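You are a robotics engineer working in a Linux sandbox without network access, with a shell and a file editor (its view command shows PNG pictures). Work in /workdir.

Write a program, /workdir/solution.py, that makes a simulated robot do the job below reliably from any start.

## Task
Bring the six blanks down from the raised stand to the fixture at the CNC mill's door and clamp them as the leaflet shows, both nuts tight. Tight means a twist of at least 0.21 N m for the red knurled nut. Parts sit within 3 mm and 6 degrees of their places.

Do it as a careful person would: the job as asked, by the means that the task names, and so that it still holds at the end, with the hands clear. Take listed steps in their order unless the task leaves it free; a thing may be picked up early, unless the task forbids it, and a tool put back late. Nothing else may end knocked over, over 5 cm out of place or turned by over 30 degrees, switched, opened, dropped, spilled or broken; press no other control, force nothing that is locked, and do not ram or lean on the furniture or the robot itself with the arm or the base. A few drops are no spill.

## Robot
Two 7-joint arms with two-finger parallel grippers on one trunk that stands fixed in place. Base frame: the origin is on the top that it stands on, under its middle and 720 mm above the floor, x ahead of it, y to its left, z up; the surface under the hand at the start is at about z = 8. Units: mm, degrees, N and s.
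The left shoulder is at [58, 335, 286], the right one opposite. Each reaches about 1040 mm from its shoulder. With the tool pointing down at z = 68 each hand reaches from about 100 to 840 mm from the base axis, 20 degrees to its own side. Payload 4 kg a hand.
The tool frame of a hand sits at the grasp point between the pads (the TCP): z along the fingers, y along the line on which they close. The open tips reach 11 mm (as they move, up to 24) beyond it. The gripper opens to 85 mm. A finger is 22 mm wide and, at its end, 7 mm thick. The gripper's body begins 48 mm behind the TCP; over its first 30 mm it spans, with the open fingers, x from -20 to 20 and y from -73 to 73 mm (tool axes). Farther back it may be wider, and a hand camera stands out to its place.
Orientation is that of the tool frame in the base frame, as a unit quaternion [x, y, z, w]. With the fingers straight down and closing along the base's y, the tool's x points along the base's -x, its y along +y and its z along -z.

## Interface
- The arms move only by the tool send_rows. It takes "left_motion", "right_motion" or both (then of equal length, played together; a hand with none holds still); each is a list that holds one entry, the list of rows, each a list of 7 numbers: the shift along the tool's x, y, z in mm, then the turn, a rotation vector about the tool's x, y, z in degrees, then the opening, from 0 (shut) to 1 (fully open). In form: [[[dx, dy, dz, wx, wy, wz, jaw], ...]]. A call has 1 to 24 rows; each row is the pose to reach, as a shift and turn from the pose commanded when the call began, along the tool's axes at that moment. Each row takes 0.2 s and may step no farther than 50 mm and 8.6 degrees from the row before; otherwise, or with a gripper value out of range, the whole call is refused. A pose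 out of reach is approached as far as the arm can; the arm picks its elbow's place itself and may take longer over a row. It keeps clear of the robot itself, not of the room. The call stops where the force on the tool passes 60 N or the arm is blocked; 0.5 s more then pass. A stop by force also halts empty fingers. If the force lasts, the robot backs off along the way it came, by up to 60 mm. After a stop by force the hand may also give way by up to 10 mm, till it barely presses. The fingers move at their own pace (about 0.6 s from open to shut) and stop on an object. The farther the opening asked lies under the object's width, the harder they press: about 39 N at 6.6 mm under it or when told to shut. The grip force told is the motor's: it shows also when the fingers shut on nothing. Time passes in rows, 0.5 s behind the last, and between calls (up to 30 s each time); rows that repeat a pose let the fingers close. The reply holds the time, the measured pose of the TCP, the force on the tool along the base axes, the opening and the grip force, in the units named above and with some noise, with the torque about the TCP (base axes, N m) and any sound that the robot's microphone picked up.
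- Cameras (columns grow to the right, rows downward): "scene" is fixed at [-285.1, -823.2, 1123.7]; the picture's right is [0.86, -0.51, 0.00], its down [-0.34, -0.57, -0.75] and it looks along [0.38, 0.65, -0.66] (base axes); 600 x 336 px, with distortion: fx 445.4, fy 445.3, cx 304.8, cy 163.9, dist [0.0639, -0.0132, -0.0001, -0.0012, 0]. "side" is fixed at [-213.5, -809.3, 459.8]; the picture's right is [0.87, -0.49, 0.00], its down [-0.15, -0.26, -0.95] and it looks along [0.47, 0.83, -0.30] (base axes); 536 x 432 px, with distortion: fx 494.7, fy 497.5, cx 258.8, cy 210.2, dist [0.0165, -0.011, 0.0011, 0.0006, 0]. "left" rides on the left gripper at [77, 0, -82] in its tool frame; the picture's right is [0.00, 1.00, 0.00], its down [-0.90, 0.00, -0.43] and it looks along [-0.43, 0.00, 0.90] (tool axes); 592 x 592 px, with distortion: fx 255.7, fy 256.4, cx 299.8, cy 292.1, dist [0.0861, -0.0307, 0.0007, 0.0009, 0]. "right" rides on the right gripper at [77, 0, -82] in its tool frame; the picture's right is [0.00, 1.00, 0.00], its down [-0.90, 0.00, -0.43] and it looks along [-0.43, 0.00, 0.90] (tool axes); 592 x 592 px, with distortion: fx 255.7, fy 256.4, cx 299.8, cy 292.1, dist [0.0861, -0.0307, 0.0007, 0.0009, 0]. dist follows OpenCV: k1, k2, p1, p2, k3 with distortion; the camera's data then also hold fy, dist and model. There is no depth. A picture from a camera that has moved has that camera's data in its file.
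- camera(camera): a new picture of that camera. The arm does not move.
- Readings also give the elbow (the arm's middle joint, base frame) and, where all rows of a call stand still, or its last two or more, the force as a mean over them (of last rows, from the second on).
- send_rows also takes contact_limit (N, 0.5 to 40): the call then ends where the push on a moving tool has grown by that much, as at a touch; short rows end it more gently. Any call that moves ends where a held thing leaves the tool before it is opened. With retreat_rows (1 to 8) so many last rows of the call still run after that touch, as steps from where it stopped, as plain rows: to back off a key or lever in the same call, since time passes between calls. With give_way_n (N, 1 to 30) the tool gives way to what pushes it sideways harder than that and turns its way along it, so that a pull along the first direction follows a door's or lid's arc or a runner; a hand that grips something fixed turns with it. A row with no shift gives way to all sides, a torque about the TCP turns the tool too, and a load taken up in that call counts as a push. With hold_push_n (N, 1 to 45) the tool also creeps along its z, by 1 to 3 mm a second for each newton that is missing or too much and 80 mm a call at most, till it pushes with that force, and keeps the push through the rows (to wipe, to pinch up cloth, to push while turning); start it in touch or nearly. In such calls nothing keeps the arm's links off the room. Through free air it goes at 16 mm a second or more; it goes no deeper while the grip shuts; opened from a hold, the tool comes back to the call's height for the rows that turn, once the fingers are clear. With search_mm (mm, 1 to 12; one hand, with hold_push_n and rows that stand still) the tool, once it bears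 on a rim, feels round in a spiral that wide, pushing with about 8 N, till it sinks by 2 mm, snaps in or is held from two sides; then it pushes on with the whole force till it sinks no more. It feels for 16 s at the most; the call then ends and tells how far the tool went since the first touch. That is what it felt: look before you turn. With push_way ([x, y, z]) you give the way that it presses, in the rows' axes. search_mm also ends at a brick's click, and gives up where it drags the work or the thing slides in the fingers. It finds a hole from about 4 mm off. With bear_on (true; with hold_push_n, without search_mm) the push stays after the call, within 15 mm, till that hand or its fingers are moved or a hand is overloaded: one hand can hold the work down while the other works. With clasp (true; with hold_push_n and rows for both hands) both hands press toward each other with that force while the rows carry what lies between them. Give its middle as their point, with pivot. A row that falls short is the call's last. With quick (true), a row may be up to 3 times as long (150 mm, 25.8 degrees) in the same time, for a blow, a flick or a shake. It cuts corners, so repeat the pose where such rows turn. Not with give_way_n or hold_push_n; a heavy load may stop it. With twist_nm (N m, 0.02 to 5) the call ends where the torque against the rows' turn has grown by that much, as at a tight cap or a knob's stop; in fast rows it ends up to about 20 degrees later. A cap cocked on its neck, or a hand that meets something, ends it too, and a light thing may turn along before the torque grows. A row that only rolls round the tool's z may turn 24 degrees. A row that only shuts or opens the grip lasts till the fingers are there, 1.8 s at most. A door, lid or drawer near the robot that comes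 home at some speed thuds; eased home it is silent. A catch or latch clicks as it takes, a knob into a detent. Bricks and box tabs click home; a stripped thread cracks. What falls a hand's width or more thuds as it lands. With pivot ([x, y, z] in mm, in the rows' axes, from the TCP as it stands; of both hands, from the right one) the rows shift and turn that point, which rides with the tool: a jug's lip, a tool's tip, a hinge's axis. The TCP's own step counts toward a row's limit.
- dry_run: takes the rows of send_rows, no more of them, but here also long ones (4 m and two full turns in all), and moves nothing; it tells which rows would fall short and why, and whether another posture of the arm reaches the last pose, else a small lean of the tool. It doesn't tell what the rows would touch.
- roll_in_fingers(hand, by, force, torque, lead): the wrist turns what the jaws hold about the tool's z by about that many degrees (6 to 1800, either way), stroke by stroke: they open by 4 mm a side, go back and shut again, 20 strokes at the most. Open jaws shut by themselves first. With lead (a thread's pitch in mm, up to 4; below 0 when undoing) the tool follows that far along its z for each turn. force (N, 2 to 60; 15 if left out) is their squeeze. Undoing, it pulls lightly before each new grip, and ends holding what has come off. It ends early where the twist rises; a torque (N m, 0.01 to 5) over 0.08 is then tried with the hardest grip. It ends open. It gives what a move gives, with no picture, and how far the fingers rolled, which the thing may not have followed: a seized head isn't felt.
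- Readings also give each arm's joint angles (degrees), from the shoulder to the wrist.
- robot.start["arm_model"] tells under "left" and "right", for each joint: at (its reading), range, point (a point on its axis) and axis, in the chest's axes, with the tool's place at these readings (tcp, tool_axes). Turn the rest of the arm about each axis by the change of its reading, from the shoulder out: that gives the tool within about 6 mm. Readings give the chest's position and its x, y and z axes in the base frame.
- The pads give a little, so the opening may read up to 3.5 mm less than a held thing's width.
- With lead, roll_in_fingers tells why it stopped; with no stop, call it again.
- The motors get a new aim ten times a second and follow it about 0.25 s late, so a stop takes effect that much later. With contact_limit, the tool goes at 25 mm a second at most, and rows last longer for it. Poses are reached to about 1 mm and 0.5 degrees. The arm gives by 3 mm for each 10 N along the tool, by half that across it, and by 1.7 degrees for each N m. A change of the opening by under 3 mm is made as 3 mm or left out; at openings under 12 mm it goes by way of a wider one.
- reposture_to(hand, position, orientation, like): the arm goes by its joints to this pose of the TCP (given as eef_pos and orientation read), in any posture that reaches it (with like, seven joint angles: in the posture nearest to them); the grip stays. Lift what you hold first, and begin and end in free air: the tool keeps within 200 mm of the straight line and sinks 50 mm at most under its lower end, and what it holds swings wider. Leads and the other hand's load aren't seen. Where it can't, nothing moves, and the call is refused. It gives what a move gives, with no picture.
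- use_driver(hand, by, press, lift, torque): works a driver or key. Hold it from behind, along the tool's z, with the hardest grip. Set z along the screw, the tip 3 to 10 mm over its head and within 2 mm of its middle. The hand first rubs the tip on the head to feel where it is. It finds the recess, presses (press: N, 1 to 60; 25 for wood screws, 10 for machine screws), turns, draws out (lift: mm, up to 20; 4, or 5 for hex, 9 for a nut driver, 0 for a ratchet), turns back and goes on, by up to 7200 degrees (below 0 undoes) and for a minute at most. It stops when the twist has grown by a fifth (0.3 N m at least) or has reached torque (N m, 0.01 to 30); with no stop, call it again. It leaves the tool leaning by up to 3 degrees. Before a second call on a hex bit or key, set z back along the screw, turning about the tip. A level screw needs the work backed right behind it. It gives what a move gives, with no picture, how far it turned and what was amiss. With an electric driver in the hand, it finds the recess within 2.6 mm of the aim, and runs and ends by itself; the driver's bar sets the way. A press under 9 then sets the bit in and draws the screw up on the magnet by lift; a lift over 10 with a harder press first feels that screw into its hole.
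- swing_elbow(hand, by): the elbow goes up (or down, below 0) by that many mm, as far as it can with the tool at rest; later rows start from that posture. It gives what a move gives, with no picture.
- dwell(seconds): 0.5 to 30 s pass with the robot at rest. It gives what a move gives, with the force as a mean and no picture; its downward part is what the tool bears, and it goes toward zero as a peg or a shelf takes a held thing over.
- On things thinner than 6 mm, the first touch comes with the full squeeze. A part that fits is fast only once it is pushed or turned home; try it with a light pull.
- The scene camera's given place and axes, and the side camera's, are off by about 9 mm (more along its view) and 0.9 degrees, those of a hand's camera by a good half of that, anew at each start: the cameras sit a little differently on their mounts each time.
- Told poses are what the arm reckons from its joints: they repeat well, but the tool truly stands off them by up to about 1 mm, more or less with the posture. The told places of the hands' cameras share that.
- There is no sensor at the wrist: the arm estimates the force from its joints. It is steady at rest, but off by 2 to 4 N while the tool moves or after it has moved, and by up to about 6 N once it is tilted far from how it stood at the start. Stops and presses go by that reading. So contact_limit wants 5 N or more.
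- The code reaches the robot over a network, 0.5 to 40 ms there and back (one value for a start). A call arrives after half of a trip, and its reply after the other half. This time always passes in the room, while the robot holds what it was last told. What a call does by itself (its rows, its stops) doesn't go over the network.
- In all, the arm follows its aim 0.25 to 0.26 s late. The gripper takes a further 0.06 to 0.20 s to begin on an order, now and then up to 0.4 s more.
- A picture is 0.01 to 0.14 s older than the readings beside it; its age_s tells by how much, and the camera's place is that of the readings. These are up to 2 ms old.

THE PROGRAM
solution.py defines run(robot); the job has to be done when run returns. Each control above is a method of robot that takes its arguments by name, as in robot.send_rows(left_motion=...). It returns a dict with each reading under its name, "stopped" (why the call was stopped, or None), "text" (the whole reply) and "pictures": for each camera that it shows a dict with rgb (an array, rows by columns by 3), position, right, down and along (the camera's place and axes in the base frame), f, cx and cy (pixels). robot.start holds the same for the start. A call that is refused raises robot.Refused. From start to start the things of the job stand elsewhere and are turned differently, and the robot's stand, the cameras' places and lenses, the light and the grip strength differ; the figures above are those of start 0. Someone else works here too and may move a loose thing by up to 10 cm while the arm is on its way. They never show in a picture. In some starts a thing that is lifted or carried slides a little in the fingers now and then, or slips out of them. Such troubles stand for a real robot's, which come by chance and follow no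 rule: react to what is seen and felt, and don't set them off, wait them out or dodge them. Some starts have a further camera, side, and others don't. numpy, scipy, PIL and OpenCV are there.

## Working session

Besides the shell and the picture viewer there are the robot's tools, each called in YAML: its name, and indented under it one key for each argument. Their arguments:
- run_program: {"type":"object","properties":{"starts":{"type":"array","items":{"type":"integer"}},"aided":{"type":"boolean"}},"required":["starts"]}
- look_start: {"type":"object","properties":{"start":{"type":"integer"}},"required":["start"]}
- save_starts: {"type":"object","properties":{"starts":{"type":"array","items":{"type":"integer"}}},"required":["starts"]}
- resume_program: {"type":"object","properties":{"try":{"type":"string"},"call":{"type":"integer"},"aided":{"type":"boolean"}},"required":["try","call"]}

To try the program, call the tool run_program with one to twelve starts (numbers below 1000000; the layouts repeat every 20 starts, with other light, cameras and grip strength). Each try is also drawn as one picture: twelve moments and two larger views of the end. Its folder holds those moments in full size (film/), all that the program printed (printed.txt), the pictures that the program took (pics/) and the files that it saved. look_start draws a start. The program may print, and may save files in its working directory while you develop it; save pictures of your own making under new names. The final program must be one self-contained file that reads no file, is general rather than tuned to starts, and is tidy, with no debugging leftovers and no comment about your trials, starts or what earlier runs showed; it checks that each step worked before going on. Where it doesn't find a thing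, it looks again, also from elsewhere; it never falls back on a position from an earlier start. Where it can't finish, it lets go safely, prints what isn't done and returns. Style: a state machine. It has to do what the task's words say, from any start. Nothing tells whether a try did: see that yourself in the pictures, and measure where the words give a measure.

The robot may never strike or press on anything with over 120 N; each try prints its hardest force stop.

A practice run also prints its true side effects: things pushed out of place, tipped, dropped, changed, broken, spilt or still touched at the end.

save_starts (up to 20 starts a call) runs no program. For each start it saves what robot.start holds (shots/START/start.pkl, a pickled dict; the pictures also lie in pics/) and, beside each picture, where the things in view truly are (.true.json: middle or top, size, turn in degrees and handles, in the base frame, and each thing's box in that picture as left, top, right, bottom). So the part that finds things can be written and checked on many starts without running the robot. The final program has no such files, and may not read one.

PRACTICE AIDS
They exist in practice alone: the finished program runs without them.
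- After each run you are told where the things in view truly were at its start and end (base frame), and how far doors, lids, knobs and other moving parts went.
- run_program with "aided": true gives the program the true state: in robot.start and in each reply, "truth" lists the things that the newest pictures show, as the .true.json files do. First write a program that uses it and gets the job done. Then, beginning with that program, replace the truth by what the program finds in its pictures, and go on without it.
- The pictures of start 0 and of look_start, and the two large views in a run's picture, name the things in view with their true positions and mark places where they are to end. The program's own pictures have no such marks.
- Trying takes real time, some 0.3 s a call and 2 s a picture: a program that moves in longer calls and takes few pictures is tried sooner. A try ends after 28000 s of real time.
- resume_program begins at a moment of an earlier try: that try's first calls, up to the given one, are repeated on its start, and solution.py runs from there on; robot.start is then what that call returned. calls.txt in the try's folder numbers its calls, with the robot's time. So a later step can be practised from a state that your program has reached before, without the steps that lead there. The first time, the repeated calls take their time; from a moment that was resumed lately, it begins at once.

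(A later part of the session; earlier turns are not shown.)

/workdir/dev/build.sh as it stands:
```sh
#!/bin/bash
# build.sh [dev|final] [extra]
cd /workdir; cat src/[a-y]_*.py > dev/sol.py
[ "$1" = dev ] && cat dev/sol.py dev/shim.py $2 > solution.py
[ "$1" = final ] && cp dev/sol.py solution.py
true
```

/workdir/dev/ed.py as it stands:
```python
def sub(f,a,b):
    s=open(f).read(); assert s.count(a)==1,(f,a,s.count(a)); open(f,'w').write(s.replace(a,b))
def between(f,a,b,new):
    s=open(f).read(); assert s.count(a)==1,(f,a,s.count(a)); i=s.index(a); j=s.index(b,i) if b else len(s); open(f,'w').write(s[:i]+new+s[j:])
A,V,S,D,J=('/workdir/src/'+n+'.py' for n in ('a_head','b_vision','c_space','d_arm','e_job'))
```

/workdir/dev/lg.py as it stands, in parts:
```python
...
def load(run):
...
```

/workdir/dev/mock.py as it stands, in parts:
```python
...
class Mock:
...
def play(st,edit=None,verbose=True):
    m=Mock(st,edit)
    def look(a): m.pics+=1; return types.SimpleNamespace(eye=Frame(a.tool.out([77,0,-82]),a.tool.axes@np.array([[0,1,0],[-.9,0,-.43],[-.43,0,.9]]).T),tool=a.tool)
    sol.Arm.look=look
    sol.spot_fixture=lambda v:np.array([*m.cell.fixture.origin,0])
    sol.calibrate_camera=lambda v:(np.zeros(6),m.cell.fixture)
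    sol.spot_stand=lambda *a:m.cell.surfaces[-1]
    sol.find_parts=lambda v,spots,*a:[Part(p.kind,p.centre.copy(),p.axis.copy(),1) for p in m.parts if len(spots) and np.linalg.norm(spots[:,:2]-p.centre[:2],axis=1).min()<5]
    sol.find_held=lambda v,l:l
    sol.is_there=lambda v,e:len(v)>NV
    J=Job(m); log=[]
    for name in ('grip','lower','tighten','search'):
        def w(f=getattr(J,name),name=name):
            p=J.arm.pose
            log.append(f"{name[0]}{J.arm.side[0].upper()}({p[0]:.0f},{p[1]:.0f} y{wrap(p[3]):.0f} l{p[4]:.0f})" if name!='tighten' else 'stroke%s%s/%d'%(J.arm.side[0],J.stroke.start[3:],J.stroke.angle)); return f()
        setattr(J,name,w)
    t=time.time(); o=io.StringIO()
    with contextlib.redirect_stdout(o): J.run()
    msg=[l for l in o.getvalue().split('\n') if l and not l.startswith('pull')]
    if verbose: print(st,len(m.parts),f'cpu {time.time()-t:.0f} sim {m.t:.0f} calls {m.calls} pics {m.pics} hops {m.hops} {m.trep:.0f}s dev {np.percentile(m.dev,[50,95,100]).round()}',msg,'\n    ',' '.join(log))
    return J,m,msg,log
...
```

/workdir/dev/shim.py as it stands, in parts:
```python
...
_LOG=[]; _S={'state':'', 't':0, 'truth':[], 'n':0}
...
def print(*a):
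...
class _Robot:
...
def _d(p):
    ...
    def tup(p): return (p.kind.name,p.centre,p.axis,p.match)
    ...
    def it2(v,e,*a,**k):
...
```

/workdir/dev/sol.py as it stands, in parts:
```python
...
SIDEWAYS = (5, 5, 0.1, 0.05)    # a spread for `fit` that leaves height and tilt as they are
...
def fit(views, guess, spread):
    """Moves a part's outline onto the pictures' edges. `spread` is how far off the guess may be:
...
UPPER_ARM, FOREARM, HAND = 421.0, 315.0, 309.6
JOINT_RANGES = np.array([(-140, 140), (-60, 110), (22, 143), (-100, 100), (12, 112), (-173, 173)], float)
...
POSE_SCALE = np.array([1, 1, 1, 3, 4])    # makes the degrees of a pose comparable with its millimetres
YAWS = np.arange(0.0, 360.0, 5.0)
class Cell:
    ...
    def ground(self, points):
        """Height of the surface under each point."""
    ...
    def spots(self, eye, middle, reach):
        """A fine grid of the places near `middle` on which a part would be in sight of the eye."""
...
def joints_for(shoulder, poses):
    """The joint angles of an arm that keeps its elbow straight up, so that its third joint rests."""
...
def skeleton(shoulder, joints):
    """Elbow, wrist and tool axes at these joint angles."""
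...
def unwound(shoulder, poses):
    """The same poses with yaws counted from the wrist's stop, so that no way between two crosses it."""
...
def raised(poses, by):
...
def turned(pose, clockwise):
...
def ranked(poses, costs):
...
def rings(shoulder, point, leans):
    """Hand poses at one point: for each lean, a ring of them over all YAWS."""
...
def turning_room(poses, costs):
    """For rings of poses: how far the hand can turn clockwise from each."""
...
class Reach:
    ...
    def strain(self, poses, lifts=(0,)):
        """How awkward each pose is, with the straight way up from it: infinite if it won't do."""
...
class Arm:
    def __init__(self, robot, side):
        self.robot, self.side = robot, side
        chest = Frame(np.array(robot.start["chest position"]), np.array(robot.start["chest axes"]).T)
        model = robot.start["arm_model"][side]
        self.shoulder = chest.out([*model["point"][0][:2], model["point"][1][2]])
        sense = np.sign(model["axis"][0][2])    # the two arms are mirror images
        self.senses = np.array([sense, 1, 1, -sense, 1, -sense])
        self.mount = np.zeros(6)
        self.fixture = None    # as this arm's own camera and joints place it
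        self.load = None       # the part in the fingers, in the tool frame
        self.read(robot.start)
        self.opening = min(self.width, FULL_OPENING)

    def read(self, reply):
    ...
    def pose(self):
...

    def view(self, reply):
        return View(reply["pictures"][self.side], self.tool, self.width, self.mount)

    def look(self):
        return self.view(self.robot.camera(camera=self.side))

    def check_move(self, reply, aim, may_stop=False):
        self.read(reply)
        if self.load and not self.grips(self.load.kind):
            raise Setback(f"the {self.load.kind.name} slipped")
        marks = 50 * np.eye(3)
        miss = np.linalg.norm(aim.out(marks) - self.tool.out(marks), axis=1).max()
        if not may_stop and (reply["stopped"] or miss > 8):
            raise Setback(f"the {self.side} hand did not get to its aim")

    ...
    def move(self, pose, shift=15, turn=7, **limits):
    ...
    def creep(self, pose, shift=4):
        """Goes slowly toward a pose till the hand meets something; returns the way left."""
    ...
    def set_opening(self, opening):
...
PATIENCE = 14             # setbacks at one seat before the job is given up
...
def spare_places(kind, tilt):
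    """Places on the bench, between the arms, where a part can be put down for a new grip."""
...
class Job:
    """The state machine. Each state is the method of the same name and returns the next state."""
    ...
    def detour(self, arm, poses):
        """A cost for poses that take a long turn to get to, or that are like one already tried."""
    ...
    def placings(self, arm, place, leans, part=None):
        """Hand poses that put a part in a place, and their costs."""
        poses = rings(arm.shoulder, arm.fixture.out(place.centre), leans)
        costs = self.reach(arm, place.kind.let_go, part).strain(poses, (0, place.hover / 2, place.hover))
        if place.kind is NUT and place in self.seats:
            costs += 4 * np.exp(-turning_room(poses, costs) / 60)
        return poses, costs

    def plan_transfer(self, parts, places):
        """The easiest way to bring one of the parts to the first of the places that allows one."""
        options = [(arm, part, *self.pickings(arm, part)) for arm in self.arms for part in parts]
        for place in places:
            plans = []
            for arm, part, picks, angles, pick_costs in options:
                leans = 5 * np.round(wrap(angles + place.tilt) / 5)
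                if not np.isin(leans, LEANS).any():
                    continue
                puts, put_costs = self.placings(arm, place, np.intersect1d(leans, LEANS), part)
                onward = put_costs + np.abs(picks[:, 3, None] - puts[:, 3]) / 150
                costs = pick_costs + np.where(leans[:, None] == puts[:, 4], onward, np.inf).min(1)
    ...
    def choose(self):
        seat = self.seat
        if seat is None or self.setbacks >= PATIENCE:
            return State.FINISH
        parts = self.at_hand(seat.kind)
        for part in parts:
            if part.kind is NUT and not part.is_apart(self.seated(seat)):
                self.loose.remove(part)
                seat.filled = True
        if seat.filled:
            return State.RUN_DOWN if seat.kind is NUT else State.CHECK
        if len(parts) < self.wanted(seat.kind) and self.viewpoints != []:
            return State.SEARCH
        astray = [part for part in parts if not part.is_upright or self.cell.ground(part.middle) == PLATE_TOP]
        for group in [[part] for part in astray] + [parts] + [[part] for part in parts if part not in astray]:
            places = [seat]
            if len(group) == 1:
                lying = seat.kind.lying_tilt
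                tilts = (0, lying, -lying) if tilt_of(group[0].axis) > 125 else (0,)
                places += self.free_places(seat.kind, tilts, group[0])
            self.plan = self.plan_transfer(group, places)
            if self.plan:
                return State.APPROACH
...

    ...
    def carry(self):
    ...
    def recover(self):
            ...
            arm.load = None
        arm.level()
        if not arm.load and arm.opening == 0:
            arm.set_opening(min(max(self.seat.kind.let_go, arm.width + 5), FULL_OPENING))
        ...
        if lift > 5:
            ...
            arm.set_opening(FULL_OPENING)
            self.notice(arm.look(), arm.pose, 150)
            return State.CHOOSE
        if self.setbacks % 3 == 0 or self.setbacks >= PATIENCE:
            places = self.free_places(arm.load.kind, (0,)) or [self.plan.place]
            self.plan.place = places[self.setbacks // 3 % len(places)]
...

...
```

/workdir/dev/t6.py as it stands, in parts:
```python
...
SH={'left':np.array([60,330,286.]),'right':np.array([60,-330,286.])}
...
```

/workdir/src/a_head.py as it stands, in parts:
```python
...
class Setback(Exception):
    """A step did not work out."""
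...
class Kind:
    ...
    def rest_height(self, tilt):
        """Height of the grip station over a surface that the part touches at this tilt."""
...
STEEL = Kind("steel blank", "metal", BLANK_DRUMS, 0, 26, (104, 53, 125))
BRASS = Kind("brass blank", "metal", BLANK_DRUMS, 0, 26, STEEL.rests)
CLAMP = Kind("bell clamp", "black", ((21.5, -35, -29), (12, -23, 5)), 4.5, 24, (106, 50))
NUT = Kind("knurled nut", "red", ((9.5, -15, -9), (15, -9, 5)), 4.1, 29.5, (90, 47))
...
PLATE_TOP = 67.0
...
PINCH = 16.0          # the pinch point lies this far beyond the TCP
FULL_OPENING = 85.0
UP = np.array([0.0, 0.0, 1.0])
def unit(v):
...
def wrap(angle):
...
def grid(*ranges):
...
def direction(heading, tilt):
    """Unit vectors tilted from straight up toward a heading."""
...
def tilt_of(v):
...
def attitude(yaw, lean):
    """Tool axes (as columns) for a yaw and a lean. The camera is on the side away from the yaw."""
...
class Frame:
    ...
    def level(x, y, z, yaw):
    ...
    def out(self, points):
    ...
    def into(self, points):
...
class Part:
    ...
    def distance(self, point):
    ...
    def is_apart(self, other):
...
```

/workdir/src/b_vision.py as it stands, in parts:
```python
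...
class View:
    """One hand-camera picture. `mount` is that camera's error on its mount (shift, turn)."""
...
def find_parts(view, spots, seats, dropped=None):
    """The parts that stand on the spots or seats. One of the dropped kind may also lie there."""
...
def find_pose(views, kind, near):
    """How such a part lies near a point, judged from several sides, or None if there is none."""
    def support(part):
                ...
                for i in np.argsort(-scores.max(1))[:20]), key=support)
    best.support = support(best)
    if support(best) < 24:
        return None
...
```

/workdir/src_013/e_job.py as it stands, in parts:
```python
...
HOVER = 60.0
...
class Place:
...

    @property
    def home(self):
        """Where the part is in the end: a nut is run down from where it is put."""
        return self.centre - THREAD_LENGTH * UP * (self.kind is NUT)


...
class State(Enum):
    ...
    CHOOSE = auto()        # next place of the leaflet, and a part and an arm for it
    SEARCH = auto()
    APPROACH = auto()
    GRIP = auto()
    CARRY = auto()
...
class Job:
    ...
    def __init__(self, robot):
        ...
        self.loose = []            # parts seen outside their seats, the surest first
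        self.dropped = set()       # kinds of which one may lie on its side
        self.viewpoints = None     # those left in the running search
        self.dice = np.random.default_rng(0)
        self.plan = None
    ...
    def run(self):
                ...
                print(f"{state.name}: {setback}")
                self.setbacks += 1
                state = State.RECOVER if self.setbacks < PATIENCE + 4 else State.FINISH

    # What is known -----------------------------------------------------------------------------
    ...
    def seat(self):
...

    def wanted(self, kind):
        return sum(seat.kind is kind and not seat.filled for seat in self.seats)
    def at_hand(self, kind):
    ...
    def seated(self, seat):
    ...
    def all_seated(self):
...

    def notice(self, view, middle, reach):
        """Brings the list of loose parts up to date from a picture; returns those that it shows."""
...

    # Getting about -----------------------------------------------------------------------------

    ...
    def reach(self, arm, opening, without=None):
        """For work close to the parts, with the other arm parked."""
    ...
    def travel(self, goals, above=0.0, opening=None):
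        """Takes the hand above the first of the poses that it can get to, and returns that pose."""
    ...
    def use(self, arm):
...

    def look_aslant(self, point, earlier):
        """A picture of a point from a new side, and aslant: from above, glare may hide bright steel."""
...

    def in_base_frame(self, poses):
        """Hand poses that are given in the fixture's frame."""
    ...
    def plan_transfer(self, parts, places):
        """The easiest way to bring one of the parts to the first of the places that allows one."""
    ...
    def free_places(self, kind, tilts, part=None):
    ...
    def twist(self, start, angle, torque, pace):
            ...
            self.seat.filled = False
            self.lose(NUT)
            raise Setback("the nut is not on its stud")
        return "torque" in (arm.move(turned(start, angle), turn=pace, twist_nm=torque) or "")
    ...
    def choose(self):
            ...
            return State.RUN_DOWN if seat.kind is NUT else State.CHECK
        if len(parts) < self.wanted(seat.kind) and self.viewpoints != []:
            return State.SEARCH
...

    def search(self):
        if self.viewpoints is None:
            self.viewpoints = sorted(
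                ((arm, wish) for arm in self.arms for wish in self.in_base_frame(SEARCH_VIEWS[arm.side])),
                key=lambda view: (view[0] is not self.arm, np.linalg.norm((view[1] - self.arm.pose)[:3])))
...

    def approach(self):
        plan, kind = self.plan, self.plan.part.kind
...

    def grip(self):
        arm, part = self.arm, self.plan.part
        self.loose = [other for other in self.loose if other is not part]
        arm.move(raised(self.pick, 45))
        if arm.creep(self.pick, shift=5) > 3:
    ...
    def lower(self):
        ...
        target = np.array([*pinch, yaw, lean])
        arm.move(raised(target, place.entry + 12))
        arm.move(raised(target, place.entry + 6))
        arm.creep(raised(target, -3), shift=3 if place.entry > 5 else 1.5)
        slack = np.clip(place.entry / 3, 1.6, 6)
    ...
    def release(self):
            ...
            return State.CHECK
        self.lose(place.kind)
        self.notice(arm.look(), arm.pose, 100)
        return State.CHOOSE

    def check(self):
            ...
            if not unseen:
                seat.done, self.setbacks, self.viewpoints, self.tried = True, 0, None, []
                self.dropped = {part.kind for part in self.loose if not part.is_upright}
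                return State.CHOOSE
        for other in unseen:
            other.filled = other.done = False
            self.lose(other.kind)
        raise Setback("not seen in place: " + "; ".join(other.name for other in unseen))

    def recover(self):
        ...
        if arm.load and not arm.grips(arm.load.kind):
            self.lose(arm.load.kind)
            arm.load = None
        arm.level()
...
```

```bash
cd /workdir/dev && cat > e4.py <<'E'
from ed import *
sub(V,"    best.support = support(best)\n","")
sub(D,'''        self.load = None       # the part in the fingers, in the tool frame
        self.read(robot.start)
''','''        self.load = None       # the part in the fingers, in the tool frame
        self.camera = None     # in the tool frame
        self.read(robot.start)
''')
between(D,"    def view(self, reply):","    def check_move",'''    def look(self):
        picture = self.robot.camera(camera=self.side)["pictures"][self.side]
        view = View(picture, self.tool, self.width, self.mount)
        self.camera = Frame(self.tool.into(view.eye.origin), self.tool.axes.T @ view.eye.axes)
        return view

''')
sub(J,'''    SEARCH = auto()
''','''    SEARCH = auto()
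    INSPECT = auto()       # look from three sides at a part that may have tipped over
''')
sub(J,'''        self.dropped = set()       # kinds of which one may lie on its side
        self.viewpoints = None     # those left in the running search
''','''        self.dropped = False       # whether a part for the next seat may lie on its side
        self.viewpoints = None     # those left in the running search
        self.suspects = []         # points where that search has seen what may be the dropped part
        self.inspected = 0         # how many of these have had a closer look
''')
between(J,"    def notice(self","    # Getting about",'''    def remember(self, parts):
        known = self.all_seated() + sorted(self.loose + parts, key=lambda part: -part.match)
        self.loose = [part for rank, part in enumerate(known)
                      if part.match and all(map(part.is_apart, known[:rank]))]
        self.loose = [part for part in self.loose if part.match > 0.7 or part in self.at_hand(part.kind)]

    def notice(self, view, middle, reach):
        """Takes note of the parts that a picture shows near a point, and returns them."""
        seats = np.array([self.arm.fixture.out(seat.centre + seat.kind.foot * UP) for seat in self.seats])
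        dropped = self.seat.kind if self.dropped else None
        found = find_parts(view, self.cell.spots(view.eye.origin, middle, reach), seats, dropped)
        self.remember([part for part in found if part.kind is not dropped and part.is_upright])
        for part in found:
            known = [other.middle for other in self.loose + self.all_seated()] + self.suspects
            if part.kind is dropped and part.match > 0.6 and all(
                    np.linalg.norm(part.middle - point) > 22 for point in known):
                self.suspects.append(part.middle)
        return found

    def lose(self, *suspects):
        """The part may now be anywhere and lie any way, so the next search starts afresh."""
        self.dropped, self.viewpoints, self.suspects, self.inspected = True, None, list(suspects), 0

''')
between(J,"    def look_aslant(self","    def in_base_frame",'''    def slanted_views(self, arm, point, earlier=()):
        """Hand poses that see a point from a new side, and their costs. All look aslant, because
        from above glare may hide bright steel."""
        shifts = range(-180, 181, 45)
        poses = grid(shifts, shifts, (100, 140, 180), range(-175, 176, 35), (0, 15, 30))
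        poses += (*point, arm.pose[3], 0)
        axes = attitude(poses[:, 3], poses[:, 4])
        sights = unit(point - poses[:, :3] - axes @ (arm.camera.origin - PINCH * UP))
        _, down, along = (np.einsum("ni,nij->nj", sights, axes) @ arm.camera.axes).T
        passing = point - np.multiply.outer((40, 70, 100), sights)
        good = (along > 0.8) & (down < 0.1) & (np.abs(tilt_of(-sights) - 34) < 7)
        good &= (passing[..., 2] > self.cell.ground(passing) + 15).all(0)
        poses, sights = unwound(arm.shoulder, poses[good]), sights[good]
        costs = 2 * self.reach(arm, FULL_OPENING).strain(poses) + (poses[:, 2] - point[2]) / 200
        costs += np.linalg.norm((poses - arm.pose) * POSE_SCALE, axis=1) / 300
        for view in earlier:
            costs += 6 * np.exp(-3 * np.linalg.norm(sights - unit(point - view.eye.origin), axis=1))
        return poses, costs

    def look_aslant(self, point, earlier):
        self.travel(ranked(*self.slanted_views(self.arm, point, earlier)), opening=FULL_OPENING)
        return self.arm.look()

''')
sub(J,"            self.lose(NUT)\n","            self.lose()\n")
between(J,"        if len(parts) < self.wanted(seat.kind) and self.viewpoints != []:","    def search",'''        if len(parts) < self.wanted(seat.kind) and self.can_search:
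            return State.SEARCH
        astray = [part for part in parts if not part.is_upright or self.cell.ground(part.middle) == PLATE_TOP]
        for group in [[part] for part in astray] + [parts] + [[part] for part in parts if part not in astray]:
            places = [seat]
            if len(group) == 1:
                lying = seat.kind.lying_tilt
                places += self.free_places(seat.kind, (0,) if group[0].is_upright else (0, lying, -lying), group[0])
            self.plan = self.plan_transfer(group, places)
            if self.plan:
                return State.APPROACH
        self.loose = [part for part in self.loose if part not in parts]
        if self.can_search:
            return State.SEARCH
        self.lose()
        self.setbacks += 4
        raise Setback(f"no {seat.kind.name} is in sight and in reach")

''')
sub(J,'''    def wanted(self, kind):''','''    @property
    def can_search(self):
        return self.viewpoints != [] or self.inspected < len(self.suspects)

    def wanted(self, kind):''')
sub(J,'''    def search(self):
''','''    def search(self):
        if self.inspected < len(self.suspects):
            return State.INSPECT
''')
between(J,"    def approach(self):","    def grip(self)",'''    def inspect(self):
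        point, views = self.suspects[self.inspected], []
        self.inspected += 1
        self.use(max(self.arms, key=lambda arm: np.isfinite(self.slanted_views(arm, point)[1]).sum()
                     * (3 if arm is self.arm else 1)))
        for _ in range(3):
            views.append(self.look_aslant(point, views))
        part = find_pose(views, self.seat.kind, point)
        if part:
            self.remember([part])
        else:
            self.notice(views[-1], point, 130)
        return State.CHOOSE

    def approach(self):
        plan, kind = self.plan, self.plan.part.kind
        self.tried.append(plan.picks[0])
        self.use(plan.arm)
        pick = self.travel(plan.picks, HOVER, kind.opening)
        view = self.arm.look()
        self.loose.remove(plan.part)
        if self.dropped or not plan.part.is_upright:
            seen = [part for part in [fit([view], plan.part, SIDEWAYS)] if part.match > 0.4]
        else:
            seen = self.notice(view, pick, 130)
        for part in seen:
            shift = part.centre - plan.part.centre
            if part.kind is kind and np.linalg.norm(shift) < 15:
                self.loose = [other for other in self.loose if other.is_apart(part)]
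                plan.part, self.pick = part, pick + (*shift, 0, 0)
                if np.isfinite(self.reach(self.arm, kind.opening).strain(self.pick[None], (0, 20))[0]):
                    return State.GRIP
        if self.dropped or not plan.part.is_upright:
            self.lose(plan.part.middle)
        raise Setback(f"the {kind.name} is not as it was last seen")

''')
sub(J,'''        self.loose = [other for other in self.loose if other is not part]
        arm.move(raised(self.pick, 45))''','''        arm.move(raised(self.pick, 45))''')
sub(J,'''        arm.move(raised(target, place.entry + 12))
        arm.move(raised(target, place.entry + 6))
''','''        if self.dropped and arm.creep(raised(target, place.entry + 12), shift=5) > 3:
            raise Setback(f"something lies under the {place.kind.name}")
        arm.move(raised(target, place.entry + 12))
        arm.move(raised(target, place.entry + 6))
''')
sub(J,'''        self.lose(place.kind)
        self.notice(arm.look(), arm.pose, 100)
        return State.CHOOSE''','''        self.setbacks += 1
        self.lose(self.seated(place).middle)
        return State.CHOOSE''')
sub(J,'''                seat.done, self.setbacks, self.viewpoints, self.tried = True, 0, None, []
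                self.dropped = {part.kind for part in self.loose if not part.is_upright}
''','''                self.lose()
                seat.done, self.dropped, self.setbacks, self.tried = True, False, 0, []
''')
sub(J,'''            self.lose(other.kind)
''','''        self.lose(*(self.seated(other).middle for other in unseen))
''')
sub(J,'''            self.lose(arm.load.kind)
''','''            self.lose()
''')
E
python3 e4.py && grep -n "def release" -A14 ../src/e_job.py
```

```text
515:    def release(self):
516-        arm, place = self.arm, self.plan.place
517-        arm.load, place.filled = None, True
518-        arm.set_opening(place.kind.let_go)
519-        arm.move(raised(arm.pose, HOVER))
520-        arm.set_opening(place.kind.opening)
521-        if place is self.seat:
522-            return State.CHECK
523-        self.setbacks += 1
524-        self.lose(self.seated(place).middle)
525-        return State.CHOOSE
526-
527-    def check(self):
528-        """Looks at the part just put in and, after the last of its shape, at all of them."""
529-        arm, seat = self.arm, self.seat
```

```bash
cd /workdir/dev && cat > e5.py <<'E'
from ed import *
between(J,"    def remember(self","    def notice(self",'''    def remember(self, parts):
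        known = sorted(self.loose + parts, key=lambda part: -part.match)
        self.loose = [part for rank, part in enumerate(known)
                      if all(map(part.is_apart, known[:rank] + self.all_seated()))]
        self.loose = [part for part in self.loose if part.match > 0.7 or part in self.at_hand(part.kind)]

''')
sub(J,'''                self.loose = [other for other in self.loose if other.is_apart(part)]
                plan.part''','''                plan.part''')
sub(J,'''        arm.move(raised(self.pick, 45))''','''        self.loose = [other for other in self.loose if other.is_apart(part)]
        arm.move(raised(self.pick, 45))''')
sub(J,'''        if self.dropped or not plan.part.is_upright:
            self.lose(plan.part.middle)
''','')
sub(J,'''            seen = [part for part in [fit([view], plan.part, SIDEWAYS)] if part.match > 0.4]
''','''            seen = [fit([view], plan.part, SIDEWAYS)]
            self.suspects.append(plan.part.middle)    # to be looked at again if the grip fails
''')
sub(J,"            if part.kind is kind and np.linalg.norm(shift) < 15:","            if part.kind is kind and part.match > 0.4 and np.linalg.norm(shift) < 15:")
sub(J,'''        if self.dropped and arm.creep(raised(target, place.entry + 12), shift=5) > 3:
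            raise Setback(f"something lies under the {place.kind.name}")
        arm.move(raised(target, place.entry + 12))
''','''        if arm.creep(raised(target, place.entry + 12), shift=5) > 3:
            raise Setback(f"something lies under the {place.kind.name}")
''')
sub(J,"            if part.kind is NUT and not part.is_apart(self.seated(seat)):","            if part.kind is NUT and part.is_upright and not part.is_apart(self.seated(seat)):")
sub(J,'''            self.notice(arm.look(), arm.pose, 150)
            return State.CHOOSE''','''            self.notice(arm.look(), arm.pose, 150)
            if self.dropped and not self.suspects:
                self.suspects.append(np.append(arm.pose[:2], self.cell.ground(arm.pose[:3]) + 18))
            return State.CHOOSE''')
sub(J,'''        arm.level()
''','''        self.dropped |= self.setbacks > 2
        arm.level()
''')
sub(J,'''        if part:
            self.remember([part])
        else:
            self.notice(views[-1], point, 130)
''','''        if part:
            self.remember([part])
        elif self.inspected == 1:
            for view in views:
                self.notice(view, point, 130)
''')
E
python3 e5.py && bash build.sh && cat > d7.py <<'E'
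from mock import *
for st in (16,0):
  m=Mock(st); J=Job(m); J.cell=m.cell
  for a in J.arms: a.fixture=m.cell.fixture
  for kind,n in ((STEEL,0),(CLAMP,6),(NUT,8)):
    for s in J.seats[:n]: s.filled=s.done=True
    for pl in spare_places(kind,kind.lying_tilt)[:3]:
        c=m.cell.fixture.out(pl.centre); r=''
        for h in range(0,360,30):
            p=Part(kind,c,direction(h,kind.lying_tilt),1); J.loose=[p]
            P=J.plan_transfer([p],[J.seat]+J.free_places(kind,(0,),p))
            r+='.' if P is None else P.arm.side[0].upper() if P.place is J.seat else P.arm.side[0]
        print(st,kind.name,c.round(),r,flush=True)
E
timeout 560 python3 d7.py
```

```text
16 steel blank [213.  90.  16.] .....L..L.ll
16 steel blank [213.  20.  16.] ..l....lL...
16 steel blank [153.  90.  16.] ........llll
16 bell clamp [213.  90.  13.] .....L..L.RR
16 bell clamp [213.  20.  13.] ..RRRR.lL...
16 bell clamp [153.  90.  13.] .R......llRR
16 knurled nut [213.  90.  15.] .LL..RRLLLLL
16 knurled nut [213.  20.  15.] RLRRRRLLL.RL
16 knurled nut [153.  90.  15.] LLR..RL.LLLL
0 steel blank [213. -10.  16.] ....Rr.ll.rr
0 steel blank [213. -80.  16.] r.rRR.lR..rr
0 steel blank [153. -10.  16.] .rR.LL.RR.rr
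0 bell clamp [213. -10.  13.] ....Rr.ll.rr
0 bell clamp [213. -80.  13.] r.rRR.lR..rr
0 bell clamp [153. -10.  13.] .rl.LL.RR.rr
0 knurled nut [213. -10.  15.] .LL.RRLLL.RR
0 knurled nut [213. -80.  15.] RLLRRRLL..RR
0 knurled nut [153. -10.  15.] LLL.RL.RRLRR
```

```bash
cd /workdir/dev && cat > e6.py <<'E'
from ed import *
sub(J,'''            costs += 4 * np.exp(-turning_room(poses, costs) / 60)
        return poses, costs
''','''            costs += 4 * np.exp(-turning_room(poses, costs) / 60)
        if place.tilt:
            costs += 8 * np.tile(uniform_filter(self.dead_ends(place, part), 7, mode="wrap"), len(leans))
        return poses, costs

    def dead_ends(self, place, part):
        """1 at the YAWS that would lay a part down so that no hand leans far enough to stand it up."""
        dead = np.ones(len(YAWS))
        for arm, lean in itertools.product(self.arms, (-45, 60)):
            poses = rings(arm.shoulder, arm.fixture.out(place.centre + 5 * UP), [lean])
            poses = turned(poses, 180 * (lean * place.tilt < 0))
            dead *= np.isinf(self.reach(arm, place.kind.opening, part).strain(poses, (0, HOVER)))
        return dead
''')
E
python3 e6.py && bash build.sh && python3 - <<'E'
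from ed import *
M='/workdir/dev/mock.py'
between(M,"    def look(a):","    sol.Arm.look",'''    def look(a):
        m.pics+=1; a.camera=Frame(np.array([77,0,-82.]),np.array([[0,1,0],[-.9,0,-.43],[-.43,0,.9]]).T)
        return types.SimpleNamespace(eye=Frame(a.tool.out(a.camera.origin),a.tool.axes@a.camera.axes),tool=a.tool)
    sol.find_pose=lambda v,kind,near:next((Part(p.kind,p.centre.copy(),p.axis.copy(),.6) for p in m.parts if p.kind is kind and np.linalg.norm(p.middle-near)<28),None)
''')
sub(M,"('grip','lower','tighten','search')","('grip','lower','tighten','search','inspect')")
E
cat > d8.py <<'E'
from mock import *
def case(st,kind,c,h,t,z0=0):
    def edit(m):
        p=next(p for p in m.parts if p.kind is kind); p.centre=np.array([*c,z0+kind.rest_height(t)]); p.axis=direction(h,t)
    print('CASE',st,kind.name,c,h,t); play(st,edit); sys.stdout.flush()
C=[(14,BRASS,(285,879),100,104),(16,STEEL,(260,472),60,104,67),(16,BRASS,(300,644),-75,104,100),(18,NUT,(340,167),0,180),(0,BRASS,(198,707),200,104),(18,BRASS,(365,500),0,104),(3,CLAMP,(300,100),20,180),(4,STEEL,(280,0),20,180)]
for i in sys.argv[1:]: case(*C[int(i)])
E
(timeout 560 python3 d8.py 0 1 2 3 > /tmp/a.txt 2>/tmp/ae.txt & timeout 560 python3 d8.py 4 5 6 7 > /tmp/b.txt 2>/tmp/be.txt; wait); cat /tmp/a.txt /tmp/b.txt | cut -c1-1100; tail -n 4 /tmp/ae.txt /tmp/be.txt
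```

```text
CASE 14 brass blank (285, 879) 100 104
CASE 0 brass blank (198, 707) 200 104
==> /tmp/ae.txt <==
  File "/workdir/dev/sol.py", line 459, in traced
    pixels = view.project(points)
             ^^^^^^^^^^^^
AttributeError: 'types.SimpleNamespace' object has no attribute 'project'

==> /tmp/be.txt <==
  File "/workdir/dev/sol.py", line 459, in traced
    pixels = view.project(points)
             ^^^^^^^^^^^^
AttributeError: 'types.SimpleNamespace' object has no attribute 'project'
```

```bash
cd /workdir/dev && python3 - <<'E'
from ed import *
M='/workdir/dev/mock.py'
sub(M,"    sol.Arm.look=look\n","    sol.Arm.look=look\n    sol.fit=lambda v,p,s:Part(p.kind,p.centre,p.axis,.7)\n")
sub(M,"lambda v,spots,*a:[Part(p.kind,p.centre.copy(),p.axis.copy(),1) for p in m.parts if len(spots)","lambda v,spots,seats,dr:[Part(p.kind,p.centre.copy(),p.axis.copy(),1) for p in m.parts if (p.is_upright or p.kind is dr) and len(spots)")
E
(timeout 560 python3 d8.py 0 1 2 3 > /tmp/a.txt 2>/tmp/ae.txt & timeout 560 python3 d8.py 4 5 6 7 > /tmp/b.txt 2>/tmp/be.txt; wait); cat /tmp/a.txt /tmp/b.txt | sed 's/s[LR]([^)]*) /s/g' | cut -c1-1100; tail -n 4 /tmp/ae.txt /tmp/be.txt
```

```text
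CASE 14 brass blank (285, 879) 100 104
14 10 cpu 28 sim 1119 calls 506 pics 108 hops 187 526s dev [ 6. 31. 54.] ['CHOOSE: no brass blank is in sight and in reach', 'The fixture is loaded and both nuts are tight.'] 
     gL(276,625 y130 l25) lL(195,385 y65 l25) gL(204,557 y100 l25) lL(249,416 y75 l25) gL(204,693 y110 l25) lL(195,447 y105 l25) ssssssssssssgL(276,693 y170 l25) lL(195,253 y-85 l25) ssssssssssssgL(276,557 y120 l25) lL(249,284 y55 l25) sssssssssssssiR(233,-110 y-30 l0) sssssssssssiL(233,610 y110 l20) gL(285,879 y100 l20) lL(213,90 y-125 l20) siL(213,90 y-125 l20) gL(213,90 y-125 l65) lL(195,315 y120 l-39) gR(253,166 y-70 l25) lR(213,416 y-70 l25) gR(319,53 y-90 l25) lR(213,284 y-60 l25) gR(171,195 y-90 l15) lR(213,416 y-75 l15) stroker[295.  15.]/60 gR(340,194 y-30 l-5) lR(213,284 y-90 l-5) stroker[268.   0.]/150
CASE 16 steel blank (260, 472) 60 104
16 10 cpu 29 sim 1148 calls 527 pics 102 hops 207 555s dev [ 6. 33. 54.] ['CHOOSE: no steel blank is in sight and in reach', 'The fixture is loaded and both nuts are tight.'] 
     ssssssssssssgL(276,625 y130 l25) lL(195,385 y65 l25) ssssssssssssgL(204,557 y140 l25) lL(249,416 y75 l25) sssssssssssssiR(233,-110 y-30 l0) sssssiR(283,130 y-160 l10) gL(260,472 y72 l30) lL(213,90 y-125 l30) siL(213,90 y-125 l30) gL(213,90 y-125 l60) lL(195,447 y-60 l-44) gL(276,693 y-90 l25) lL(195,253 y-85 l25) gL(204,625 y-60 l25) lL(249,284 y-70 l25) gL(276,557 y170 l25) lL(195,315 y-60 l25) gL(317,83 y-110 l25) lL(213,416 y-35 l25) gL(242,162 y-100 l25) lL(213,284 y-75 l25) gL(232,-25 y-150 l25) lL(213,416 y115 l25) stroker[295.  15.]/60 gR(167,166 y-40 l25) lR(213,284 y-40 l25) stroker[268.   0.]/150
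CASE 16 brass blank (300, 644) -75 104
16 10 cpu 28 sim 1117 calls 516 pics 105 hops 197 524s dev [ 7. 36. 54.] ['CHOOSE: no brass blank is in sight and in reach', 'The fixture is loaded and both nuts are tight.'] 
     gL(276,625 y130 l25) lL(195,385 y65 l25) gL(204,557 y100 l25) lL(249,416 y75 l25) gL(204,693 y110 l25) lL(195,447 y105 l25) ssssssssssssgL(276,693 y170 l25) lL(195,253 y-85 l25) ssssssssssssgL(276,557 y120 l25) lL(249,284 y55 l25) sssssssssssssiR(233,-110 y-30 l0) ssssssssiL(243,380 y80 l20) gL(300,644 y93 l-45) lL(213,90 y-120 l59) siL(213,90 y-120 l59) gR(213,90 y-30 l15) lR(195,315 y-60 l27) gR(242,162 y-60 l25) lR(213,416 y-60 l25) gL(317,83 y-110 l25) lL(213,284 y-75 l25) gR(232,-25 y-50 l25) lR(213,416 y-50 l25) stroker[295.  15.]/60 gR(167,166 y-40 l25) lR(213,284 y-40 l25) stroker[268.   0.]/150
CASE 18 knurled nut (340, 167) 0 180
18 10 cpu 29 sim 1151 calls 537 pics 99 hops 188 518s dev [ 6. 24. 54.] ['CHOOSE: no knurled nut is in sight and in reach', 'START_THREAD: the nut has not caught the thread', 'START_THREAD: the nut has not caught the thread', 'START_THREAD: the nut has not caught the thread', 'CARRY: no clear way for the right hand', 'CARRY: no clear way for the right hand', 'CARRY: no clear way for the right hand', 'The fixture is loaded and both nuts are tight.'] 
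     gL(276,625 y130 l25) lL(195,385 y65 l25) gL(204,557 y100 l25) lL(249,416 y75 l25) gL(204,693 y110 l25) lL(195,447 y105 l25) gL(276,693 y170 l25) lL(195,253 y-85 l25) gL(204,625 y-60 l25) lL(249,284 y-70 l25) gL(276,557 y170 l25) lL(195,315 y-60 l25) gL(308,186 y-120 l25) lL(213,416 y-35 l25) gL(343,87 y-110 l30) lL(213,284 y-90 l30) ssssssssssssgR(259,12 y-30 l25) lR(213,416 y-50 l25) stroker[295.  15.]/60 sssssssssssssiL(213,780 y130 l15) ssssssiL(243,500 y160 l10) gR(340,167 y0 l-35) lR(213,20 y135 l55) siR(206,27 y135 l55) gR(213,20 y135 l-40) lR(213,284 y-140 l50) lR(213,284 y-65 l50) lR(213,284 y-65 l50) lR(213,20 y90 l50) siR(213,20 y90 l50) gR(213,20 y-10 l20) lR(213,284 y0 l20) stroker[268.   0.]/150
CASE 0 brass blank (198, 707) 200 104
0 10 cpu 28 sim 1036 calls 431 pics 101 hops 186 517s dev [ 6. 40. 60.] ['CHOOSE: no brass blank is in sight and in reach', 'The fixture is loaded and both nuts are tight.'] 
     gR(204,457 y-90 l25) lR(195,285 y-80 l25) gL(276,525 y120 l25) lL(249,316 y75 l25) gL(204,593 y110 l25) lL(195,347 y55 l25) ssssssssssssgR(276,457 y-110 l25) lR(195,153 y-150 l25) ssssssssssssgL(276,593 y130 l25) lL(249,184 y55 l25) sssssssssssssiR(233,-210 y-30 l-0) sssssssssiL(243,400 y160 l10) gL(198,707 y8 l-40) lL(211,426 y115 l64) gR(287,87 y-80 l25) lR(213,316 y-60 l25) gR(152,88 y-60 l25) lR(213,184 y-60 l25) gR(299,-152 y-70 l20) lR(213,316 y-30 l20) stroker[265.   0.]/150 gR(65,89 y20 l20) lR(213,184 y20 l20) stroker[330.   0.]/150
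CASE 18 brass blank (365, 500) 0 104
18 10 cpu 35 sim 1252 calls 573 pics 113 hops 229 618s dev [  7.  31. 184.] ['CHOOSE: no brass blank is in sight and in reach', 'The fixture is loaded and both nuts are tight.'] 
     gL(276,625 y130 l25) lL(195,385 y65 l25) gL(204,557 y100 l25) lL(249,416 y75 l25) gL(204,693 y110 l25) lL(195,447 y105 l25) ssssssssssssgL(276,693 y170 l25) lL(195,253 y-85 l25) ssssssssssssgL(276,557 y120 l25) lL(249,284 y55 l25) sssssssssssssiR(233,-110 y-30 l-0) ssssssiR(123,150 y-50 l10) gL(565,1018 y-168 l55) lL(213,90 y-120 l55) siL(213,90 y-120 l55) gR(213,90 y48 l35) lR(213,90 y-45 l35) siR(213,90 y-45 l35) gL(213,90 y135 l-40) lL(213,90 y-120 l64) siL(213,90 y-120 l64) gL(213,90 y40 l25) lL(195,315 y45 l25) gL(308,186 y-120 l25) lL(213,416 y-35 l25) gL(343,87 y-110 l30) lL(213,284 y-90 l30) gR(259,12 y-50 l25) lR(213,416 y-50 l25) stroker[295.  15.]/60 gR(161,176 y-50 l25) lR(213,284 y-45 l25) stroker[268.   0.]/150
CASE 3 bell clamp (300, 100) 20 180
3 10 cpu 26 sim 1060 calls 487 pics 92 hops 168 467s dev [ 6. 25. 54.] ['CHOOSE: no bell clamp is in sight and in reach', 'The fixture is loaded and both nuts are tight.'] 
     gL(276,625 y130 l25) lL(195,385 y65 l25) gL(204,557 y100 l25) lL(249,416 y75 l25) gL(204,693 y110 l25) lL(195,447 y105 l25) gL(276,693 y170 l25) lL(195,253 y-85 l25) gL(204,625 y-60 l25) lL(249,284 y-70 l25) gL(276,557 y170 l25) lL(195,315 y-60 l25) ssssssssssssgR(151,14 y-30 l25) lR(213,416 y-60 l25) sssssssssssssiL(213,780 y130 l15) sssssssiL(243,380 y80 l20) gL(300,100 y8 l-45) lL(213,20 y50 l29) siL(219,27 y50 l29) gL(213,20 y-130 l60) lL(213,284 y110 l-46) gR(153,104 y-30 l25) lR(213,416 y-50 l25) stroker[295.  15.]/60 gR(79,165 y-20 l20) lR(213,284 y-20 l20) stroker[268.   0.]/150
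CASE 4 steel blank (280, 0) 20 180
4 10 cpu 32 sim 1114 calls 475 pics 104 hops 207 567s dev [ 6. 28. 59.] ['CHOOSE: no steel blank is in sight and in reach', 'The fixture is loaded and both nuts are tight.'] 
     ssssssssssssgR(204,457 y-80 l25) lR(195,285 y-80 l25) ssssssssssssgL(276,525 y120 l25) lL(249,316 y75 l25) sssssssssssssiR(233,-210 y-30 l0) ssiR(233,-210 y-30 l0) gL(280,-0 y-148 l60) lL(273,-10 y135 l-16) siL(276,-13 y135 l-16) gR(273,-10 y-45 l-40) lR(273,-10 y140 l64) siR(273,-10 y140 l64) gR(273,-10 y-60 l25) lR(195,347 y-60 l25) gR(276,457 y-110 l25) lR(195,153 y-150 l25) gL(276,593 y-90 l25) lL(249,184 y-80 l25) gL(204,525 y-40 l20) lL(195,215 y-70 l20) gL(220,62 y-110 l25) lL(213,316 y-60 l25) gL(165,-106 y-160 l25) lL(213,184 y-120 l25) gR(156,39 y-40 l25) lR(213,316 y-40 l25) stroker[265.   0.]/150 gR(167,-20 y-40 l25) lR(213,184 y-45 l25) stroker[330.   0.]/150
==> /tmp/ae.txt <==
route [285. 879.  76. 100.  20.] [213.  90.  76. 235.  20.] 2.1s 5
route [300. 644. 176.  93. -45.] [213.  90.  94. 150.  59.] 0.2s None
route [300. 644. 176.  93. -45.] [213.  90.  94. 150.  59.] 0.2s None

==> /tmp/be.txt <==
route [213.  90.  73. 135. -40.] [213.  90.  94. 155.  64.] 0.3s None
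route [213.  90.  73. 135. -40.] [213.  90.  94. 155.  64.] 0.6s None
route [213.  90.  73. 135. -40.] [213.  90.  94. 150.  64.] 0.5s None
route [213.  90.  73. 135. -40.] [213.  90.  94. 150.  64.] 0.7s None
```

```bash
cd /workdir/dev && python3 - <<'E'
from ed import *
between(S,"    rise = np.arccos(np.clip((span","    hand = forearm @ axes",'''    bend = np.arccos(np.clip((span ** 2 - UPPER_ARM ** 2 - FOREARM ** 2) / (2 * UPPER_ARM * FOREARM), -1, 1))
    upper = tilt_of(unit(wrist)) - np.angle(UPPER_ARM + FOREARM * np.exp(1j * bend), deg=True)
    lower = upper + np.degrees(bend)
    forearm = np.stack([direction(swing, lower + 90), direction(swing + 90, 90), direction(swing, lower)], -2)
''')
E
bash build.sh; python3 - <<'E'
from t6 import *
r=np.random.default_rng(0); P=r.uniform((-50,-300,10,0,-45),(450,900,300,360,65),(20000,5))
J=joints_for(SH['left'],P); ok=((J>JOINT_RANGES[:,0])&(J<JOINT_RANGES[:,1])).all(1); _,w,a=skeleton(SH['left'],J[ok])
print(ok.mean(),np.abs(w+(HAND+16)*a[...,2]-P[ok,:3]).max(),np.abs(a-attitude(P[ok,3],P[ok,4])).max())
E
(timeout 560 python3 d8.py 5 3 > /tmp/a.txt 2>/tmp/ae.txt & timeout 560 python3 d7.py > /tmp/b.txt; wait); cat /tmp/a.txt /tmp/b.txt | sed 's/s[LR]([^)]*) /s/g' | cut -c1-1100
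```

```text
0.68965 4.547473508864641e-13 3.219646771412954e-15
CASE 18 brass blank (365, 500) 0 104
18 10 cpu 27 sim 612 calls 236 pics 105 hops 176 521s dev [ 7. 48. 54.] ['CHOOSE: no brass blank is in sight and in reach', 'CHOOSE: no brass blank is in sight and in reach', 'CHOOSE: no brass blank is in sight and in reach', 'Not done: brass blank 3; bell clamp over the steel blanks; bell clamp over the brass blanks; knurled nut over the steel blanks; knurled nut over the brass blanks.'] 
     gL(276,625 y130 l25) lL(195,385 y65 l25) gL(204,557 y100 l25) lL(249,416 y75 l25) gL(204,693 y110 l25) lL(195,447 y105 l25) ssssssssssssgL(276,693 y170 l25) lL(195,253 y-85 l25) ssssssssssssgL(276,557 y120 l25) lL(249,284 y55 l25) sssssssssssssiR(233,-110 y-30 l-0) ssssssiR(123,150 y-50 l10) ssssssssiL(213,780 y130 l15) ssiL(213,780 y130 l15) sssssssssssR(183,-30 y-170 l0)
CASE 18 knurled nut (340, 167) 0 180
18 10 cpu 29 sim 1151 calls 537 pics 99 hops 188 518s dev [ 6. 24. 54.] ['CHOOSE: no knurled nut is in sight and in reach', 'START_THREAD: the nut has not caught the thread', 'START_THREAD: the nut has not caught the thread', 'START_THREAD: the nut has not caught the thread', 'CARRY: no clear way for the right hand', 'CARRY: no clear way for the right hand', 'CARRY: no clear way for the right hand', 'The fixture is loaded and both nuts are tight.'] 
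     gL(276,625 y130 l25) lL(195,385 y65 l25) gL(204,557 y100 l25) lL(249,416 y75 l25) gL(204,693 y110 l25) lL(195,447 y105 l25) gL(276,693 y170 l25) lL(195,253 y-85 l25) gL(204,625 y-60 l25) lL(249,284 y-70 l25) gL(276,557 y170 l25) lL(195,315 y-60 l25) gL(308,186 y-120 l25) lL(213,416 y-35 l25) gL(343,87 y-110 l30) lL(213,284 y-90 l30) ssssssssssssgR(259,12 y-30 l25) lR(213,416 y-50 l25) stroker[295.  15.]/60 sssssssssssssiL(213,780 y130 l15) ssssssiL(243,500 y160 l10) gR(340,167 y0 l-35) lR(213,20 y135 l55) siR(206,27 y135 l55) gR(213,20 y135 l-40) lR(213,284 y-140 l50) lR(213,284 y-65 l50) lR(213,284 y-65 l50) lR(213,20 y90 l50) siR(213,20 y90 l50) gR(213,20 y-10 l20) lR(213,284 y0 l20) stroker[268.   0.]/150
16 steel blank [213.  90.  16.] .....rr.L.ll
16 steel blank [213.  20.  16.] r.lrrr.lL.rr
16 steel blank [153.  90.  16.] .l....L.llll
16 bell clamp [213.  90.  13.] .....rr.L.RR
16 bell clamp [213.  20.  13.] r.RRRR.lL.Rr
16 bell clamp [153.  90.  13.] .R....L.llRR
16 knurled nut [213.  90.  15.] .LL..RRLLLLL
16 knurled nut [213.  20.  15.] RLRRRR.LL.RL
16 knurled nut [153.  90.  15.] LLR..RL.LLLL
0 steel blank [213. -10.  16.] ....Rr....rr
0 steel blank [213. -80.  16.] r.rRR.....rr
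0 steel blank [153. -10.  16.] .rR.r.....rr
0 bell clamp [213. -10.  13.] ....Rr....rr
0 bell clamp [213. -80.  13.] r.rRR.....rr
0 bell clamp [153. -10.  13.] .r..r.....rr
0 knurled nut [213. -10.  15.] .RL.RR.LL.RR
0 knurled nut [213. -80.  15.] RRLRRRLL..RR
0 knurled nut [153. -10.  15.] RLL.RR..LLRR
```

```bash
cd /workdir/dev && python3 - <<'E'
from ed import *
between(J,"            places = [seat]\n","            self.plan = self.plan_transfer",'''            places = [seat]
            if len(group) == 1:
                places += self.free_places(seat.kind, not group[0].is_upright, group[0])
                if seat.kind is NUT and not group[0].is_upright:
                    places.remove(seat)    # a hand that leans so far has no room to start the thread
''')
between(J,"    def free_places(","    # Turning a nut",'''    def free_places(self, kind, may_lie, part=None):
        places = []
        for tilt in (0, kind.lying_tilt, -kind.lying_tilt) if may_lie else (0,):
            places += [place for place in spare_places(kind, tilt)
                       if all(other.distance(self.cell.fixture.out(place.centre)) > 75
                              for other in self.loose if other is not part)][:3]
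        return places

    def load_placings(self, place):
        """The hand poses that put the held part in a place, the best first."""
        poses, costs = self.placings(self.arm, place, [wrap(self.arm.load.grip_angle + place.tilt)])
        return ranked(poses, costs + self.detour(self.arm, poses))

''')
between(J,"    def carry(self):","    def lower(self)",'''    def carry(self):
        place = self.plan.place
        self.tried.append(self.travel(self.load_placings(place), place.hover))
        return State.LOWER

''')
between(J,"        if self.setbacks % 3 == 0 or","    def finish",'''        places = self.free_places(arm.load.kind, may_lie=True)
        if self.setbacks % 3 and self.setbacks < PATIENCE:
            places.insert(0, self.plan.place)
        self.plan.place = next((place for place in places if len(self.load_placings(place))), self.plan.place)
        return State.CARRY

''')
H='/workdir/dev/shim.py'
between(H,"    def it2(","    def cc2",'''    def it2(v,e,*a,**k):
        o=it(v,e,*a,**k); ps=[fit([x],e,(3,3,1,1)) for x in v]; gd=[x for x,p in zip(v,ps) if p.match>.45]
        print('  THERE',o,fit(gd,e,(3,3,3,1)).centre-e.centre if len(gd)>1 else None,' '.join(f'm{p.match:.2f}' for p in ps),_d(e)); _LOG[-1]['expected']=tup(e); return o
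    fq=find_pose
    def fq2(v,k,n):
        o=fq(v,k,n); print('  POSE',k.name,n,o and _d(o)); _LOG[-1]['pose']=(k.name,n,o and tup(o)); return o
    g['find_pose']=fq2
''')
E
cat > x_drop.py <<'E'

_H={'rng':None}
def _drop(job):
    a=job.arm; rng=_H['rng']; k=a.load.kind; o=(k.width+25)/85
    p=a.pose; yaw=p[3]
    if k.bore:
        R=job.reach(a,k.width+25); ls=[l for l in range(-45,66,5) if np.isfinite(R.strain(np.array([[*p[:3],yaw,x] for x in np.linspace(p[4],l,8)]),(0,-20))).all()] or [p[4]]
        l=max(ls,key=lambda l:abs(l-p[4])); q=np.array([*p[:2],p[2]-20,yaw,l])
    else: q=p+(0,0,-rng.uniform(0,30),0,rng.choice([-1,1])*rng.uniform(8,16))
    a.move(q); ld=a.load; a.load=None; a.set_opening(k.width+25); a.move(p); a.set_opening(0); a.load=ld
    print('DROP',job.seat.name,q.round())
    raise Setback('test slip')
def _hook(job,state):
    if _H['rng'] is None:
        st=job.arms[0].robot.start; key=round(float(st['pictures']['scene']['position'][0]),1)
        _H['rng']=rng=np.random.default_rng(int(st['pictures']['left']['rgb'].sum())); _H['off']=key in _NORMAL
        if _H['off']: return
        _H['plan']={job.seats[i].name for i in (0,3,6,8,9)}
        for i in (1,2,4,5,7): job.seats[i].done=True
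        def skip(s): s.seat.done=True; s.setbacks=0; s.lose(); s.dropped=False; s.tried=[]; s.arm.move(raised(s.arm.pose,40)); print('THREADED'); return State.CHOOSE
        Job.run_down=skip
    if _H['off'] or job.seat is None: return
    if state=='CARRY' and job.seat.name in _H['plan']: _H['plan'].remove(job.seat.name); _drop(job)
    if state=='CHECK' and job.seat.kind is CLAMP: job.seat.centre[2]-=3 if job.seat.centre[2]>107 else 0
    if state=='CHECK': print('PUT',job.seat.name)
    if state=='CHOOSE' and (job.setbacks>=9 or (job.viewpoints==[] and not job.can_search)):
        print('GAVE UP',job.seat.name); job.seat.done=True; job.setbacks=0; job.lose(); job.dropped=False; job.tried=[]
E
python3 - <<'E' >> x_drop.py
import json
print('_NORMAL=',[round(json.load(open(f'/workdir/runs/014_start{s}/pics/000_scene.json'))['position'][0],1) for s in (43,51)])
E
tail -1 x_drop.py; bash build.sh dev dev/x_drop.py && python3 mock.py 3 11 2>&1 | cut -c1-900
```

```text
_NORMAL= [471.0, 16.7]
3 10 cpu 11 sim 796 calls 402 pics 50 hops 95 220s dev [ 7. 33. 54.] ['The fixture is loaded and both nuts are tight.'] 
     gL(276,625 y130 l25) lL(195,385 y65 l25) gL(204,557 y100 l25) lL(249,416 y75 l25) gL(204,693 y110 l25) lL(195,447 y105 l25) gL(276,693 y170 l25) lL(195,253 y-85 l25) gL(204,625 y-60 l25) lL(249,284 y-70 l25) gL(276,557 y170 l25) lL(195,315 y-60 l25) gL(262,184 y-90 l25) lL(213,416 y-35 l25) gL(151,14 y-110 l25) lL(213,284 y-75 l25) gR(153,104 y-50 l25) lR(213,416 y-50 l25) stroker[295.  15.]/60 gR(79,165 y-20 l20) lR(213,284 y-20 l20) stroker[268.   0.]/150
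11 10 cpu 12 sim 738 calls 344 pics 50 hops 100 225s dev [ 7. 33. 59.] ['The fixture is loaded and both nuts are tight.'] 
     gR(204,457 y-90 l25) lR(195,285 y-80 l25) gL(276,525 y120 l25) lL(249,316 y75 l25) gL(204,593 y110 l25) lL(195,347 y55 l25) gL(276,593 y160 l25) lL(195,153 y-130 l25) gL(276,457 y110 l25) lL(249,184 y55 l25) gL(204,525 y100 l25) lL(195,215 y35 l25) gR(184,32 y-40 l25) lR(213,316 y-40 l25) gR(156,-83 y-10 l20) lR(213,184 y-10 l20) gR(25,163 y-30 l25) lR(213,316 y-35 l25) stroker[265.   0.]/150 gR(214,-115 y-30 l20) lR(213,184 y-30 l20) stroker[330.   0.]/150
```

```bash
cd /workdir/dev && python3 - <<'E'
from ed import *
X='/workdir/dev/x_drop.py'
sub(X,'''        _H['plan']={job.seats[i].name for i in (0,3,6,8,9)}
        for i in (1,2,4,5,7): job.seats[i].done=True
''','''        S=job.seats; S[1].kind,S[3].kind,S[1].name,S[3].name=S[3].kind,S[1].kind,S[3].name,S[1].name
        _H['plan']={S[i].name for i in (0,1,7,8,9)}; S[7].centre[2]-=6; S[7].entry+=6; S[7].hover+=6
        for i in (2,3,4,5,6): S[i].done=True
''')
sub(X,"    if state=='CHECK' and job.seat.kind is CLAMP: job.seat.centre[2]-=3 if job.seat.centre[2]>107 else 0\n","")
E
bash build.sh dev dev/x_drop.py && cd .. && python3 -c "import solution"
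```

```text
(no output)
```

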